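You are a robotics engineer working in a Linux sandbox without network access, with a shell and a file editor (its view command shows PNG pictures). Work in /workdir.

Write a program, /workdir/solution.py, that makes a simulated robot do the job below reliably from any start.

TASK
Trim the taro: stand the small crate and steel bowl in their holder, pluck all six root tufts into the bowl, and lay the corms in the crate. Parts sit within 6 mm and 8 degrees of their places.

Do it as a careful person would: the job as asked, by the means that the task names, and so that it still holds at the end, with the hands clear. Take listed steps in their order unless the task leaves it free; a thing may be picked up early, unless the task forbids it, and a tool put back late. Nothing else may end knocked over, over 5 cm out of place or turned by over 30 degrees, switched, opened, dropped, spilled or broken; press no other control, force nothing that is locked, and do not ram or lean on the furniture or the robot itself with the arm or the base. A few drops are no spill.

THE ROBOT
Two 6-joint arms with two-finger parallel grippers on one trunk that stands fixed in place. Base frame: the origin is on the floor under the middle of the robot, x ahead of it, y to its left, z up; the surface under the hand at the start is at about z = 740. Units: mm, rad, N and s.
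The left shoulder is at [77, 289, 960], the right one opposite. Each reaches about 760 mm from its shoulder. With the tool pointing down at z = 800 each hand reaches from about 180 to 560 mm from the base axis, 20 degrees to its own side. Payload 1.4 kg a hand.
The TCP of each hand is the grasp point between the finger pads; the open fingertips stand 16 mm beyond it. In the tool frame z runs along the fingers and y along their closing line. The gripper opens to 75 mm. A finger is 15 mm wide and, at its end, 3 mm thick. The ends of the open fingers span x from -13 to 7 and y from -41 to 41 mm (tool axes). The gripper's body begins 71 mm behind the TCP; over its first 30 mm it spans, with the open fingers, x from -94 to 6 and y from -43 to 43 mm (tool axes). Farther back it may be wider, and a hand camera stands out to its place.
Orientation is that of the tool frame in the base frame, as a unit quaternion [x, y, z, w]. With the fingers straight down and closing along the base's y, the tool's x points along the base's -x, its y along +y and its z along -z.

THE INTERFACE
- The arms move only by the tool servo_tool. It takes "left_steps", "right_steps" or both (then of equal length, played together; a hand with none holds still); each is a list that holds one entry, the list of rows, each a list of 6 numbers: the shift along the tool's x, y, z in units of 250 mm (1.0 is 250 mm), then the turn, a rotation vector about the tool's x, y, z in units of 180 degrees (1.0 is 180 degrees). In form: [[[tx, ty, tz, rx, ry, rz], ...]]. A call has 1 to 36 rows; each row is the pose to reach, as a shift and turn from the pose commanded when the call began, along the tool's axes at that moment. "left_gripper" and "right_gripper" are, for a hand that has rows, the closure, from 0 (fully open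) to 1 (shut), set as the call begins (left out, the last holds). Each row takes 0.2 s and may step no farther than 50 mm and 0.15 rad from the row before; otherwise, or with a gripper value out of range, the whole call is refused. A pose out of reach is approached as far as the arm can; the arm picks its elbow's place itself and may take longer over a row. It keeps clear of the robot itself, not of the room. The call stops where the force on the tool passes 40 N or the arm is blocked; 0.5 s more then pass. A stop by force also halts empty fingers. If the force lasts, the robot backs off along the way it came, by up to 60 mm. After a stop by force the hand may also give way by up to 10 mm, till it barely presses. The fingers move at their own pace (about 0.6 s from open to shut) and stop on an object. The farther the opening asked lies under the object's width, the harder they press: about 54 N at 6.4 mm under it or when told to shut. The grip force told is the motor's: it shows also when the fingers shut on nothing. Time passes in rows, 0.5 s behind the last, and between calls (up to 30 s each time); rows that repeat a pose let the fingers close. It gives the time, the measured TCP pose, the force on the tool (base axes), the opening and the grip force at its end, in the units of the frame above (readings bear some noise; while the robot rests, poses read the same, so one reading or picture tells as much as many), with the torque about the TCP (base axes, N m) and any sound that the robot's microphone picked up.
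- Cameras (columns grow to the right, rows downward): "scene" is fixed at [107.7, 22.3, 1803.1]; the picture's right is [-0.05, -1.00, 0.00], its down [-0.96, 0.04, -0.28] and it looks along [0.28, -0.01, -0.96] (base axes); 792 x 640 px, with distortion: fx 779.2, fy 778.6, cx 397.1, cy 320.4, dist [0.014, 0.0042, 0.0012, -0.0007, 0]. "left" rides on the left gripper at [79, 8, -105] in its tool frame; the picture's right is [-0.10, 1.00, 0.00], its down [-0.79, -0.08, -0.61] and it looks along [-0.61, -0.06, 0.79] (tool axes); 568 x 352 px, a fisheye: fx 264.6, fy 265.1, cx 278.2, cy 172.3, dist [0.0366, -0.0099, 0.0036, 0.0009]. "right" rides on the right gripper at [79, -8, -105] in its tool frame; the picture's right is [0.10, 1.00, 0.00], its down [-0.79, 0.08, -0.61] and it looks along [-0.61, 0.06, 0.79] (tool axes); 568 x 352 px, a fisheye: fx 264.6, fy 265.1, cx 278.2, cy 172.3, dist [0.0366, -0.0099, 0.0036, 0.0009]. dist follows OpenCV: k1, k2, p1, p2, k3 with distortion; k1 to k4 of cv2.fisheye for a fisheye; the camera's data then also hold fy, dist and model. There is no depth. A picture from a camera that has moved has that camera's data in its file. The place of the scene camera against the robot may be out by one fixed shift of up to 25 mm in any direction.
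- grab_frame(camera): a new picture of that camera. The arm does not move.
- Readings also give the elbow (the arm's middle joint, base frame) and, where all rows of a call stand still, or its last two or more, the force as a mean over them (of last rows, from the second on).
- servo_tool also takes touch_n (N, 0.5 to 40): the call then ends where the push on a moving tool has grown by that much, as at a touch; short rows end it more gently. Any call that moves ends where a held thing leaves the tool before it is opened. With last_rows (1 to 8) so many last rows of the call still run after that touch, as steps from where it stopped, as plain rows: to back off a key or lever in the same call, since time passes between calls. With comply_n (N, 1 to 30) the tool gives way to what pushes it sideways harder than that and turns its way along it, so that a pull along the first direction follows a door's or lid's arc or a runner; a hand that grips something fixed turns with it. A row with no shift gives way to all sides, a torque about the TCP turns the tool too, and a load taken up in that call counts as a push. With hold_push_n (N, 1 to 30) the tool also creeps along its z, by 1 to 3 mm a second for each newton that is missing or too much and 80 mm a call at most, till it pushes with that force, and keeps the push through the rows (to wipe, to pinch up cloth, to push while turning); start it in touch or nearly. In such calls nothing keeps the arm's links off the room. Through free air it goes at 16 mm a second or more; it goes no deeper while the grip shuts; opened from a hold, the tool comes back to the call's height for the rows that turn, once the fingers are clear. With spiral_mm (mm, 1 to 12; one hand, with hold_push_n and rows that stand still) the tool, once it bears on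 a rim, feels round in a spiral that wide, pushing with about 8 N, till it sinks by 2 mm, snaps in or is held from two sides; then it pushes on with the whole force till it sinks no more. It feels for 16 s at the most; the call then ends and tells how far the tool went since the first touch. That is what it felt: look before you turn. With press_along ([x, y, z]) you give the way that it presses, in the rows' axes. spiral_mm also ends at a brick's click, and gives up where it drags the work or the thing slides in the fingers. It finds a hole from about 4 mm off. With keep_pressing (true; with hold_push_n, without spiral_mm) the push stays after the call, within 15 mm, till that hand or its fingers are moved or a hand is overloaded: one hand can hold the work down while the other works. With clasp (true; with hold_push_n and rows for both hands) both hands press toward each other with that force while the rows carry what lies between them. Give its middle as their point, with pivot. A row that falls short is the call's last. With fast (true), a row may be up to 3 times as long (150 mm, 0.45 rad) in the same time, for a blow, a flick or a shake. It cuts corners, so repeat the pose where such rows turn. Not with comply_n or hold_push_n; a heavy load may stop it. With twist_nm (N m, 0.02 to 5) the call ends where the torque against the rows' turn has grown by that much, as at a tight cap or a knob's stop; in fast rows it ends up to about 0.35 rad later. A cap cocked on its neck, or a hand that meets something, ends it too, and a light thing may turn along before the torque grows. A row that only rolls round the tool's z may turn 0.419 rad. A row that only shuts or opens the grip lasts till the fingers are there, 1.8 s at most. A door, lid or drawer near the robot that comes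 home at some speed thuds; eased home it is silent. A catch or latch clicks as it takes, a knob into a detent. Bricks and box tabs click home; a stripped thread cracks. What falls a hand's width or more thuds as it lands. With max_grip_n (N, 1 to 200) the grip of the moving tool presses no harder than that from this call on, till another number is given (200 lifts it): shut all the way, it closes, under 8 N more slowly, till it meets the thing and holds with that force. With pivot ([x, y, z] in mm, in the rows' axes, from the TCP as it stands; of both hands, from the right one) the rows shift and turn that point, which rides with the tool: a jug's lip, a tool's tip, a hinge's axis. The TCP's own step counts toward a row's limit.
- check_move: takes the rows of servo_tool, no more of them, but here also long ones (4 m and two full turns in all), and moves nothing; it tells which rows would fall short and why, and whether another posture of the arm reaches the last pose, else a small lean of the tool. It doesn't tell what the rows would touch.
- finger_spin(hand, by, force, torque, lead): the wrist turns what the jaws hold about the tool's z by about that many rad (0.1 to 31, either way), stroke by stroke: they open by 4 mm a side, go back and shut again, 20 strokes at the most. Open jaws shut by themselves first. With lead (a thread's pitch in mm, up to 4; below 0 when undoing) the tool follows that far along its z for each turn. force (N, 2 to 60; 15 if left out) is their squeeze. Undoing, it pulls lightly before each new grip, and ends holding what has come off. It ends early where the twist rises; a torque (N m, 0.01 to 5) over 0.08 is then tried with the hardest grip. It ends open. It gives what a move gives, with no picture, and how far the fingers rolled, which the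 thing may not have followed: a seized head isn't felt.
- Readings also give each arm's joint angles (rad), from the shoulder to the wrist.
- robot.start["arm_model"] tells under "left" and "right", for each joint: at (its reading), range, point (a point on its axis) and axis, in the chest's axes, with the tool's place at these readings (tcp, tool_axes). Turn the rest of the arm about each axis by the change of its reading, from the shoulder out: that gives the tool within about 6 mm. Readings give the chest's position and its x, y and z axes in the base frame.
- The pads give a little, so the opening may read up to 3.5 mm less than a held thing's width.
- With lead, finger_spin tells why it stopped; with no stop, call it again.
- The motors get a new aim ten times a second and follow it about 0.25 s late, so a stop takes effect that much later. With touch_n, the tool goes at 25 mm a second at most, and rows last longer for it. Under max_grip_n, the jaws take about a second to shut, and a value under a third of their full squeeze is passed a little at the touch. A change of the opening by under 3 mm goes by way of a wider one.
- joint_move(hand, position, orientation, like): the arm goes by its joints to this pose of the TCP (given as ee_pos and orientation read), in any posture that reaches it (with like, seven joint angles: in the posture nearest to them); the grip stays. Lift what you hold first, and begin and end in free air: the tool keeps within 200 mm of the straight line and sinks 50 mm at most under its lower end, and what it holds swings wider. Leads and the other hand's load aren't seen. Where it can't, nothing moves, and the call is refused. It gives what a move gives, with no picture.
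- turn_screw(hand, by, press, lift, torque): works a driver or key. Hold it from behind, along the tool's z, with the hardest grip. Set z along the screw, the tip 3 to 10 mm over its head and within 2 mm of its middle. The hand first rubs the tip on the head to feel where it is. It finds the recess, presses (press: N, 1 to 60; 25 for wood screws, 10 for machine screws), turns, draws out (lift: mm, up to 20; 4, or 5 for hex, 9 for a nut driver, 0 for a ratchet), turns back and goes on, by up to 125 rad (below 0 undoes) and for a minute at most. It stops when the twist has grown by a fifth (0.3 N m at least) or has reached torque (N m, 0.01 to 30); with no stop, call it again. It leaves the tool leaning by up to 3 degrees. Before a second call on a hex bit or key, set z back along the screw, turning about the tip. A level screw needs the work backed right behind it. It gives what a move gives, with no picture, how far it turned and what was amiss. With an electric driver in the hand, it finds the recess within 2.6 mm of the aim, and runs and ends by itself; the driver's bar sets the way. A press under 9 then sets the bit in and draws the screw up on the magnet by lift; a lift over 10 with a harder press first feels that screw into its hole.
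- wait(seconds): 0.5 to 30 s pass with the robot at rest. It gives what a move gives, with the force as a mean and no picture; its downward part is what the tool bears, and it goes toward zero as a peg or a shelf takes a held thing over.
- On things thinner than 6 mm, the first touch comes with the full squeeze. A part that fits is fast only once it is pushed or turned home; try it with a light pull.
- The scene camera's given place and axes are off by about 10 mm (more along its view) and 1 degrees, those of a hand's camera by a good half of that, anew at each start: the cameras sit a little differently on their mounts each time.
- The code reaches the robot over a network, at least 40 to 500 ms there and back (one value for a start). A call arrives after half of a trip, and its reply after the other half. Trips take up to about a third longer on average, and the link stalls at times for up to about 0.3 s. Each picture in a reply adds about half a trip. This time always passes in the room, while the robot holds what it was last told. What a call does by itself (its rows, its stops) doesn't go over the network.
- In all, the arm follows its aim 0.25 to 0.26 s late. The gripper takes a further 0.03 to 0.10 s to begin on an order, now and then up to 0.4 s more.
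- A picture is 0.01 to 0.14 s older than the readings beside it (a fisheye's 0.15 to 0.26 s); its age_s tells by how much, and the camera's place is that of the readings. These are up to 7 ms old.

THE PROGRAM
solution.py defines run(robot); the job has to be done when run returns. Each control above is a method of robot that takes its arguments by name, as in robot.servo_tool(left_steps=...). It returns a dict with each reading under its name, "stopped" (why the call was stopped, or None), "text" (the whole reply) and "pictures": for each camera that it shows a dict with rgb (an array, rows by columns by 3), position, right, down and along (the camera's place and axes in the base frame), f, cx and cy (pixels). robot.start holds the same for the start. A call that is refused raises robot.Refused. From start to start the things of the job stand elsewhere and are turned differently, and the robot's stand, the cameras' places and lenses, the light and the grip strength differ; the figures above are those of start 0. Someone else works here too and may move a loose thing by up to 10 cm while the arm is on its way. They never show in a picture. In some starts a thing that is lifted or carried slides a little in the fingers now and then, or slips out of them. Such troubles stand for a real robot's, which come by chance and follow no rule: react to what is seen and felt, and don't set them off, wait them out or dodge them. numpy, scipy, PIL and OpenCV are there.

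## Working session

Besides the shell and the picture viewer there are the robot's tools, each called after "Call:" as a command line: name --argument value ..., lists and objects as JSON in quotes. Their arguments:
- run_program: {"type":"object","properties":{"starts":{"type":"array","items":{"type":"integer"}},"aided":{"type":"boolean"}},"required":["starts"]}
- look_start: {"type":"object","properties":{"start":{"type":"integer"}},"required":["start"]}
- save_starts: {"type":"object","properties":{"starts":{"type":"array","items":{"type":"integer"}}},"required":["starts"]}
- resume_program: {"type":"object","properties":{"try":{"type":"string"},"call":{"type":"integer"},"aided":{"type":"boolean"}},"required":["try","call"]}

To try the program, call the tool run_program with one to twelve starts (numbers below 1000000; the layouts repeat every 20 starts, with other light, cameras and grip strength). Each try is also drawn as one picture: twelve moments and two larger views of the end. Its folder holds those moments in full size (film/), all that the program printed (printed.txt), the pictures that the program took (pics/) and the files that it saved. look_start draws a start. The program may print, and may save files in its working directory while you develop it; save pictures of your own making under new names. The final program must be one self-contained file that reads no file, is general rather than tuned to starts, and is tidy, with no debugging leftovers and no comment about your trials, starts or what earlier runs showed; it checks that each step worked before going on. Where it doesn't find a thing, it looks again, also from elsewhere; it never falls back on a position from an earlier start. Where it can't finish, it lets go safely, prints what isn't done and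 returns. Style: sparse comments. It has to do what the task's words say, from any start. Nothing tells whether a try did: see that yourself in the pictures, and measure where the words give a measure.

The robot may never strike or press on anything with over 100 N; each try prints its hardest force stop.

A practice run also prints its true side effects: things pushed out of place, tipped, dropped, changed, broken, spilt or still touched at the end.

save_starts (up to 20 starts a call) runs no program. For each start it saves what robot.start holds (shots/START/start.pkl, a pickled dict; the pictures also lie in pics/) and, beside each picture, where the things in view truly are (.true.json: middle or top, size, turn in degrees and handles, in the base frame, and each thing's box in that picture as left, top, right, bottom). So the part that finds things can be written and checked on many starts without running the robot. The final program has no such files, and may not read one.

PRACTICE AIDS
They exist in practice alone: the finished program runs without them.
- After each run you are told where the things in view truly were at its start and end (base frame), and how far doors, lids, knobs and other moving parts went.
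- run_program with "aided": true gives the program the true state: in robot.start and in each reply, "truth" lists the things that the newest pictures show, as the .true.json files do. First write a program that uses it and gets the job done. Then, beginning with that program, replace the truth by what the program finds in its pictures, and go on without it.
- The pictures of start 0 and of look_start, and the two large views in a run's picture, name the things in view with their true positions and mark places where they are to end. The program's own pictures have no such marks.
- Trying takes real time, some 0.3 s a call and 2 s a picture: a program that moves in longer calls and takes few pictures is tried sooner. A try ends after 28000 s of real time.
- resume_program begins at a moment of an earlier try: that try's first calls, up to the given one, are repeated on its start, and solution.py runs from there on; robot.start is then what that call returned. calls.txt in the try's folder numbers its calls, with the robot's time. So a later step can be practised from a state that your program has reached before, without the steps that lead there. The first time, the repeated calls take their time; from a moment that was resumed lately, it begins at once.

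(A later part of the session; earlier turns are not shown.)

Call:
run_program --starts '[2,3,4,5,6,8,9,11]' --aided true

```text
start 2: the program ran to its end; ended at 972 s after 381 calls; force stops 0; side effects: none; picture: runs/008_start2/film.png
truly, at the start (base frame, mm): small crate middle [545.0, 363.0, 777.0], turned -12.0 degrees; steel bowl middle [480.0, -404.0, 771.0], turned 130.0 degrees; taro corm middle [320.0, 213.0, 761.0], turned -30.0 degrees; root tuft middle [324.0, 223.0, 796.0], turned -30.0 degrees; taro corm middle [327.0, 104.0, 760.0], turned 15.0 degrees; root tuft middle [329.0, 93.0, 791.0], turned 15.0 degrees; taro corm middle [350.0, 22.0, 759.0], turned 2.0 degrees; root tuft middle [349.0, 23.0, 793.0], turned 2.0 degrees; taro corm middle [391.0, -65.0, 758.0], turned -10.0 degrees; root tuft middle [382.0, -76.0, 786.0], turned -10.0 degrees; taro corm middle [339.0, -136.0, 760.0], turned -4.0 degrees; root tuft middle [335.0, -140.0, 794.0], turned -4.0 degrees; taro corm middle [366.0, -230.0, 759.0], turned 6.0 degrees; root tuft middle [365.0, -215.0, 789.0], turned 6.0 degrees
truly, at the end (base frame, mm): small crate middle [517.0, 57.0, 781.0], turned -90.0 degrees; steel bowl middle [518.0, -146.0, 775.0], turned 173.0 degrees; taro corm middle [550.0, 122.0, 769.0], turned 85.0 degrees; root tuft middle [508.0, -161.0, 761.0], turned 166.0 degrees; taro corm middle [483.0, 58.0, 769.0], turned 99.0 degrees; root tuft middle [509.0, -135.0, 760.0], turned 1.0 degrees; taro corm middle [485.0, 2.0, 769.0], turned -121.0 degrees; root tuft middle [554.0, -150.0, 761.0], turned 6.0 degrees; taro corm middle [558.0, 62.0, 769.0], turned -113.0 degrees; root tuft middle [520.0, -109.0, 759.0], turned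 55.0 degrees; taro corm middle [483.0, 123.0, 769.0], turned -78.0 degrees; root tuft middle [482.0, -156.0, 760.0], turned 102.0 degrees; taro corm middle [552.0, -7.0, 768.0], turned 81.0 degrees; root tuft middle [538.0, -174.0, 761.0], turned -90.0 degrees
Done.

start 3: the program ran to its end; ended at 1014 s after 407 calls; force stops 0; side effects: none; picture: runs/008_start3/film.png
truly, at the start (base frame, mm): small crate middle [521.0, 341.0, 777.0], turned 100.0 degrees; steel bowl middle [466.0, -490.0, 771.0], turned 109.0 degrees; taro corm middle [329.0, 210.0, 761.0], turned -23.0 degrees; root tuft middle [332.0, 221.0, 796.0], turned -23.0 degrees; taro corm middle [277.0, 54.0, 760.0], turned 15.0 degrees; root tuft middle [279.0, 43.0, 791.0], turned 15.0 degrees; taro corm middle [300.0, -28.0, 759.0], turned 2.0 degrees; root tuft middle [299.0, -27.0, 793.0], turned 2.0 degrees; taro corm middle [333.0, -138.0, 758.0], turned 2.0 degrees; root tuft middle [326.0, -150.0, 786.0], turned 2.0 degrees; taro corm middle [380.0, -310.0, 760.0], turned 15.0 degrees; root tuft middle [378.0, -316.0, 794.0], turned 15.0 degrees; taro corm middle [278.0, -304.0, 759.0], turned 9.0 degrees; root tuft middle [275.0, -290.0, 789.0], turned 9.0 degrees; leaflet middle [732.0, 12.0, 873.0], turned -90.0 degrees
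truly, at the end (base frame, mm): small crate middle [467.0, 7.0, 781.0], turned 90.0 degrees; steel bowl middle [470.0, -195.0, 775.0], turned 153.0 degrees; taro corm middle [436.0, 12.0, 769.0], turned -105.0 degrees; root tuft middle [473.0, -228.0, 760.0], turned 58.0 degrees; taro corm middle [435.0, 75.0, 769.0], turned -74.0 degrees; root tuft middle [468.0, -165.0, 760.0], turned -72.0 degrees; taro corm middle [438.0, -52.0, 768.0], turned -84.0 degrees; root tuft middle [507.0, -189.0, 761.0], turned 33.0 degrees; taro corm middle [500.0, -59.0, 768.0], turned -87.0 degrees; root tuft middle [438.0, -181.0, 759.0], turned -49.0 degrees; taro corm middle [502.0, 11.0, 769.0], turned 97.0 degrees; root tuft middle [482.0, -190.0, 761.0], turned -8.0 degrees; taro corm middle [505.0, 70.0, 768.0], turned 105.0 degrees; root tuft middle [444.0, -223.0, 760.0], turned -129.0 degrees
Done.

start 4: the program ran to its end; ended at 1633 s after 707 calls; force stops 0; side effects: none; picture: runs/008_start4/film.png
truly, at the start (base frame, mm): small crate middle [657.0, 242.0, 777.0], turned -16.0 degrees; steel bowl middle [570.0, -384.0, 771.0], turned 79.0 degrees; taro corm middle [477.0, 135.0, 761.0], turned -17.0 degrees; root tuft middle [479.0, 145.0, 796.0], turned -17.0 degrees; taro corm middle [427.0, 4.0, 760.0], turned 15.0 degrees; root tuft middle [429.0, -7.0, 791.0], turned 15.0 degrees; taro corm middle [450.0, -78.0, 759.0], turned 2.0 degrees; root tuft middle [449.0, -77.0, 793.0], turned 2.0 degrees; taro corm middle [469.0, -165.0, 758.0], turned -19.0 degrees; root tuft middle [459.0, -174.0, 786.0], turned -19.0 degrees; taro corm middle [480.0, -241.0, 760.0], turned 4.0 degrees; root tuft middle [476.0, -246.0, 794.0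], turned 4.0 degrees; taro corm middle [427.0, -359.0, 759.0], turned 37.0 degrees; root tuft middle [419.0, -348.0, 789.0], turned 37.0 degrees
truly, at the end (base frame, mm): small crate middle [619.0, -43.0, 781.0], turned -90.0 degrees; steel bowl middle [619.0, -246.0, 775.0], turned 91.0 degrees; taro corm middle [579.0, -100.0, 775.0], turned -135.0 degrees; root tuft middle [639.0, -220.0, 760.0], turned -56.0 degrees; taro corm middle [622.0, -113.0, 768.0], turned 87.0 degrees; root tuft middle [655.0, -242.0, 760.0], turned -32.0 degrees; taro corm middle [666.0, -104.0, 768.0], turned 90.0 degrees; root tuft middle [617.0, -237.0, 760.0], turned 122.0 degrees; taro corm middle [601.0, -37.0, 768.0], turned -156.0 degrees; root tuft middle [582.0, -246.0, 759.0], turned -168.0 degrees; taro corm middle [670.0, -30.0, 769.0], turned 98.0 degrees; root tuft middle [604.0, -281.0, 760.0], turned -72.0 degrees; taro corm middle [638.0, 9.0, 769.0], turned 85.0 degrees; root tuft middle [642.0, -270.0, 761.0], turned -13.0 degrees
Done.

start 5: the program ran to its end; ended at 1096 s after 432 calls; force stops 1, the hardest at 40 N; side effects: none; picture: runs/008_start5/film.png
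truly, at the start (base frame, mm): small crate middle [523.0, 374.0, 777.0], turned -19.0 degrees; steel bowl middle [612.0, -462.0, 771.0], turned -48.0 degrees; taro corm middle [410.0, 151.0, 761.0], turned -20.0 degrees; root tuft middle [413.0, 161.0, 796.0], turned -20.0 degrees; taro corm middle [427.0, 54.0, 760.0], turned 15.0 degrees; root tuft middle [429.0, 43.0, 791.0], turned 15.0 degrees; taro corm middle [450.0, -28.0, 759.0], turned 2.0 degrees; root tuft middle [449.0, -27.0, 793.0], turned 2.0 degrees; taro corm middle [413.0, -101.0, 758.0], turned -13.0 degrees; root tuft middle [404.0, -111.0, 786.0], turned -13.0 degrees; taro corm middle [396.0, -189.0, 760.0], turned 79.0 degrees; root tuft middle [399.0, -194.0, 794.0], turned 79.0 degrees; taro corm middle [421.0, -273.0, 759.0], turned 4.0 degrees; root tuft middle [420.0, -258.0, 789.0], turned 4.0 degrees
truly, at the end (base frame, mm): small crate middle [616.0, 9.0, 781.0], turned -90.0 degrees; steel bowl middle [620.0, -196.0, 775.0], turned -24.0 degrees; taro corm middle [609.0, 11.0, 769.0], turned 86.0 degrees; root tuft middle [624.0, -223.0, 760.0], turned -147.0 degrees; taro corm middle [579.0, 85.0, 769.0], turned -79.0 degrees; root tuft middle [633.0, -170.0, 760.0], turned 75.0 degrees; taro corm middle [574.0, -64.0, 770.0], turned -63.0 degrees; root tuft middle [657.0, -196.0, 761.0], turned 13.0 degrees; taro corm middle [645.0, 74.0, 768.0], turned 101.0 degrees; root tuft middle [608.0, -188.0, 759.0], turned -63.0 degrees; taro corm middle [655.0, -45.0, 769.0], turned -94.0 degrees; root tuft middle [588.0, -208.0, 760.0], turned -90.0 degrees; taro corm middle [666.0, 19.0, 769.0], turned -106.0 degrees; root tuft middle [637.0, -208.0, 779.0], turned 30.0 degrees
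Done.

start 6: the program ran to its end; ended at 3191 s after 1429 calls; force stops 0; side effects: trim tuft on the floor; picture: runs/008_start6/film.png
truly, at the start (base frame, mm): small crate middle [503.0, 250.0, 777.0], turned 114.0 degrees; steel bowl middle [532.0, -476.0, 771.0], turned 113.0 degrees; taro corm middle [390.0, 65.0, 761.0], turned -3.0 degrees; root tuft middle [389.0, 76.0, 796.0], turned -3.0 degrees; taro corm middle [327.0, -46.0, 760.0], turned 15.0 degrees; root tuft middle [329.0, -57.0, 791.0], turned 15.0 degrees; taro corm middle [350.0, -128.0, 759.0], turned 2.0 degrees; root tuft middle [349.0, -127.0, 793.0], turned 2.0 degrees; taro corm middle [309.0, -235.0, 758.0], turned -34.0 degrees; root tuft middle [296.0, -241.0, 786.0], turned -34.0 degrees; taro corm middle [406.0, -287.0, 761.0], turned -7.0 degrees; root tuft middle [401.0, -291.0, 794.0], turned -7.0 degrees; taro corm middle [334.0, -378.0, 759.0], turned -13.0 degrees; root tuft middle [337.0, -364.0, 789.0], turned -13.0 degrees; leaflet middle [728.0, -149.0, 873.0], turned -85.0 degrees
truly, at the end (base frame, mm): small crate middle [519.0, -93.0, 781.0], turned 90.0 degrees; steel bowl middle [519.0, -295.0, 775.0], turned 143.0 degrees; taro corm middle [340.0, 80.0, 761.0], turned 47.0 degrees; root tuft middle [544.0, -294.0, 760.0], turned 160.0 degrees; taro corm middle [327.0, -46.0, 760.0], turned 15.0 degrees; root tuft middle [329.0, -57.0, 791.0], turned 15.0 degrees; taro corm middle [359.0, -129.0, 759.0], turned -132.0 degrees; taro corm middle [343.0, -198.0, 758.0], turned -3.0 degrees; root tuft middle [338.0, -226.0, 772.0], turned -4.0 degrees; taro corm middle [407.0, -273.0, 761.0], turned -84.0 degrees; root tuft middle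 [397.0, -271.0, 793.0], turned -84.0 degrees; taro corm middle [334.0, -378.0, 759.0], turned -13.0 degrees; root tuft middle [337.0, -364.0, 789.0], turned -13.0 degrees
1 tufts are known to be in the bowl; 0 corms are seen in the crate

start 8: the program ran to its end; ended at 2367 s after 895 calls; force stops 0; side effects: none; picture: runs/008_start8/film.png
truly, at the start (base frame, mm): small crate middle [585.0, 366.0, 777.0], turned 47.0 degrees; steel bowl middle [753.0, -477.0, 771.0], turned 50.0 degrees; taro corm middle [519.0, 164.0, 761.0], turned 27.0 degrees; root tuft middle [513.0, 173.0, 796.0], turned 27.0 degrees; taro corm middle [427.0, 54.0, 760.0], turned 15.0 degrees; root tuft middle [429.0, 43.0, 791.0], turned 15.0 degrees; taro corm middle [450.0, -28.0, 759.0], turned 2.0 degrees; root tuft middle [449.0, -27.0, 793.0], turned 2.0 degrees; taro corm middle [454.0, -218.0, 758.0], turned -8.0 degrees; root tuft middle [446.0, -229.0, 786.0], turned -8.0 degrees; taro corm middle [536.0, -338.0, 760.0], turned -108.0 degrees; root tuft middle [533.0, -333.0, 794.0], turned -108.0 degrees; taro corm middle [433.0, -315.0, 759.0], turned 19.0 degrees; root tuft middle [428.0, -302.0, 789.0], turned 19.0 degrees
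truly, at the end (base frame, mm): small crate middle [616.0, 10.0, 781.0], turned -90.0 degrees; steel bowl middle [618.0, -195.0, 775.0], turned 50.0 degrees; taro corm middle [583.0, 18.0, 770.0], turned -1.0 degrees; root tuft middle [602.0, -173.0, 761.0], turned 7.0 degrees; taro corm middle [592.0, 68.0, 769.0], turned 88.0 degrees; root tuft middle [637.0, -172.0, 760.0], turned 73.0 degrees; taro corm middle [617.0, -23.0, 770.0], turned -34.0 degrees; root tuft middle [655.0, -202.0, 761.0], turned -3.0 degrees; taro corm middle [664.0, -64.0, 769.0], turned -141.0 degrees; root tuft middle [624.0, -197.0, 760.0], turned 28.0 degrees; taro corm middle [649.0, 77.0, 769.0], turned -83.0 degrees; root tuft middle [631.0, -226.0, 759.0], turned -143.0 degrees; taro corm middle [656.0, 10.0, 768.0], turned 89.0 degrees; root tuft middle [597.0, -210.0, 760.0], turned 170.0 degrees
Done.

start 9: the program ran to its end; ended at 912 s after 393 calls; force stops 0; side effects: none; picture: runs/008_start9/film.png
truly, at the start (base frame, mm): small crate middle [368.0, 500.0, 777.0], turned -67.0 degrees; steel bowl middle [360.0, -319.0, 771.0], turned -170.0 degrees; taro corm middle [206.0, 259.0, 761.0], turned -12.0 degrees; root tuft middle [207.0, 270.0, 796.0], turned -12.0 degrees; taro corm middle [227.0, 154.0, 760.0], turned 15.0 degrees; root tuft middle [229.0, 143.0, 791.0], turned 15.0 degrees; taro corm middle [250.0, 72.0, 759.0], turned 2.0 degrees; root tuft middle [249.0, 73.0, 793.0], turned 2.0 degrees; taro corm middle [281.0, -48.0, 758.0], turned -4.0 degrees; root tuft middle [273.0, -60.0, 786.0], turned -4.0 degrees; taro corm middle [204.0, -325.0, 760.0], turned -179.0 degrees; root tuft middle [208.0, -321.0, 794.0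], turned -179.0 degrees; taro corm middle [231.0, -162.0, 759.0], turned 15.0 degrees; root tuft middle [227.0, -148.0, 789.0], turned 15.0 degrees; leaflet middle [656.0, 122.0, 873.0], turned -98.0 degrees
truly, at the end (base frame, mm): small crate middle [422.0, 107.0, 781.0], turned -90.0 degrees; steel bowl middle [420.0, -96.0, 775.0], turned -175.0 degrees; taro corm middle [459.0, 43.0, 769.0], turned 96.0 degrees; root tuft middle [414.0, -131.0, 760.0], turned -150.0 degrees; taro corm middle [455.0, 171.0, 769.0], turned -85.0 degrees; root tuft middle [411.0, -72.0, 760.0], turned 90.0 degrees; taro corm middle [388.0, 112.0, 770.0], turned -88.0 degrees; root tuft middle [437.0, -67.0, 761.0], turned 65.0 degrees; taro corm middle [393.0, 164.0, 769.0], turned -115.0 degrees; root tuft middle [453.0, -89.0, 760.0], turned -25.0 degrees; taro corm middle [435.0, 106.0, 769.0], turned 92.0 degrees; root tuft middle [429.0, -110.0, 760.0], turned -78.0 degrees; taro corm middle [390.0, 53.0, 768.0], turned -84.0 degrees; root tuft middle [395.0, -97.0, 761.0], turned 19.0 degrees
Done.

start 11: the program ran to its end; ended at 884 s after 390 calls; force stops 0; side effects: none; picture: runs/008_start11/film.png
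truly, at the start (base frame, mm): small crate middle [380.0, 252.0, 777.0], turned -103.0 degrees; steel bowl middle [526.0, -451.0, 771.0], turned 137.0 degrees; taro corm middle [384.0, 76.0, 761.0], turned 0.0 degrees; root tuft middle [383.0, 87.0, 796.0], turned 0.0 degrees; taro corm middle [277.0, -46.0, 760.0], turned 15.0 degrees; root tuft middle [279.0, -57.0, 791.0], turned 15.0 degrees; taro corm middle [300.0, -128.0, 759.0], turned 2.0 degrees; root tuft middle [299.0, -127.0, 793.0], turned 2.0 degrees; taro corm middle [283.0, -205.0, 758.0], turned -32.0 degrees; root tuft middle [271.0, -211.0, 786.0], turned -32.0 degrees; taro corm middle [254.0, -284.0, 760.0], turned 0.0 degrees; root tuft middle [250.0, -288.0, 794.0], turned 0.0 degrees; taro corm middle [347.0, -375.0, 759.0], turned -12.0 degrees; root tuft middle [350.0, -361.0, 789.0], turned -12.0 degrees; leaflet middle [710.0, -89.0, 873.0], turned -103.0 degrees
truly, at the end (base frame, mm): small crate middle [466.0, -93.0, 781.0], turned -90.0 degrees; steel bowl middle [469.0, -296.0, 775.0], turned 161.0 degrees; taro corm middle [430.0, -162.0, 771.0], turned -67.0 degrees; root tuft middle [444.0, -288.0, 760.0], turned -33.0 degrees; taro corm middle [429.0, -99.0, 769.0], turned 81.0 degrees; root tuft middle [504.0, -290.0, 760.0], turned 15.0 degrees; taro corm middle [496.0, -155.0, 769.0], turned 89.0 degrees; root tuft middle [477.0, -275.0, 760.0], turned -27.0 degrees; taro corm middle [422.0, -28.0, 768.0], turned 101.0 degrees; root tuft middle [468.0, -334.0, 760.0], turned 67.0 degrees; taro corm middle [500.0, -31.0, 769.0], turned -89.0 degrees; root tuft middle [466.0, -300.0, 760.0], turned 83.0 degrees; taro corm middle [494.0, -91.0, 768.0], turned 89.0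 degrees; root tuft middle [491.0, -322.0, 761.0], turned -12.0 degrees
Done.
```

```bash
cd /workdir; wc -l src/*.py dev/log.py; ls runs
```

```text
  234 src/1_kin.py
  406 src/2_view.py
  202 src/3_world.py
  198 src/4_find.py
  261 src/5_move.py
  578 src/6_job.py
   57 dev/log.py
 1936 total
002_start1
003_start1
004_start13
004_start16
004_start4
005_start0
005_start1
005_start10
005_start7
006_start0
007_start0
007_start1
007_start10
007_start7
008_start11
008_start2
008_start3
008_start4
008_start5
008_start6
008_start8
008_start9
```

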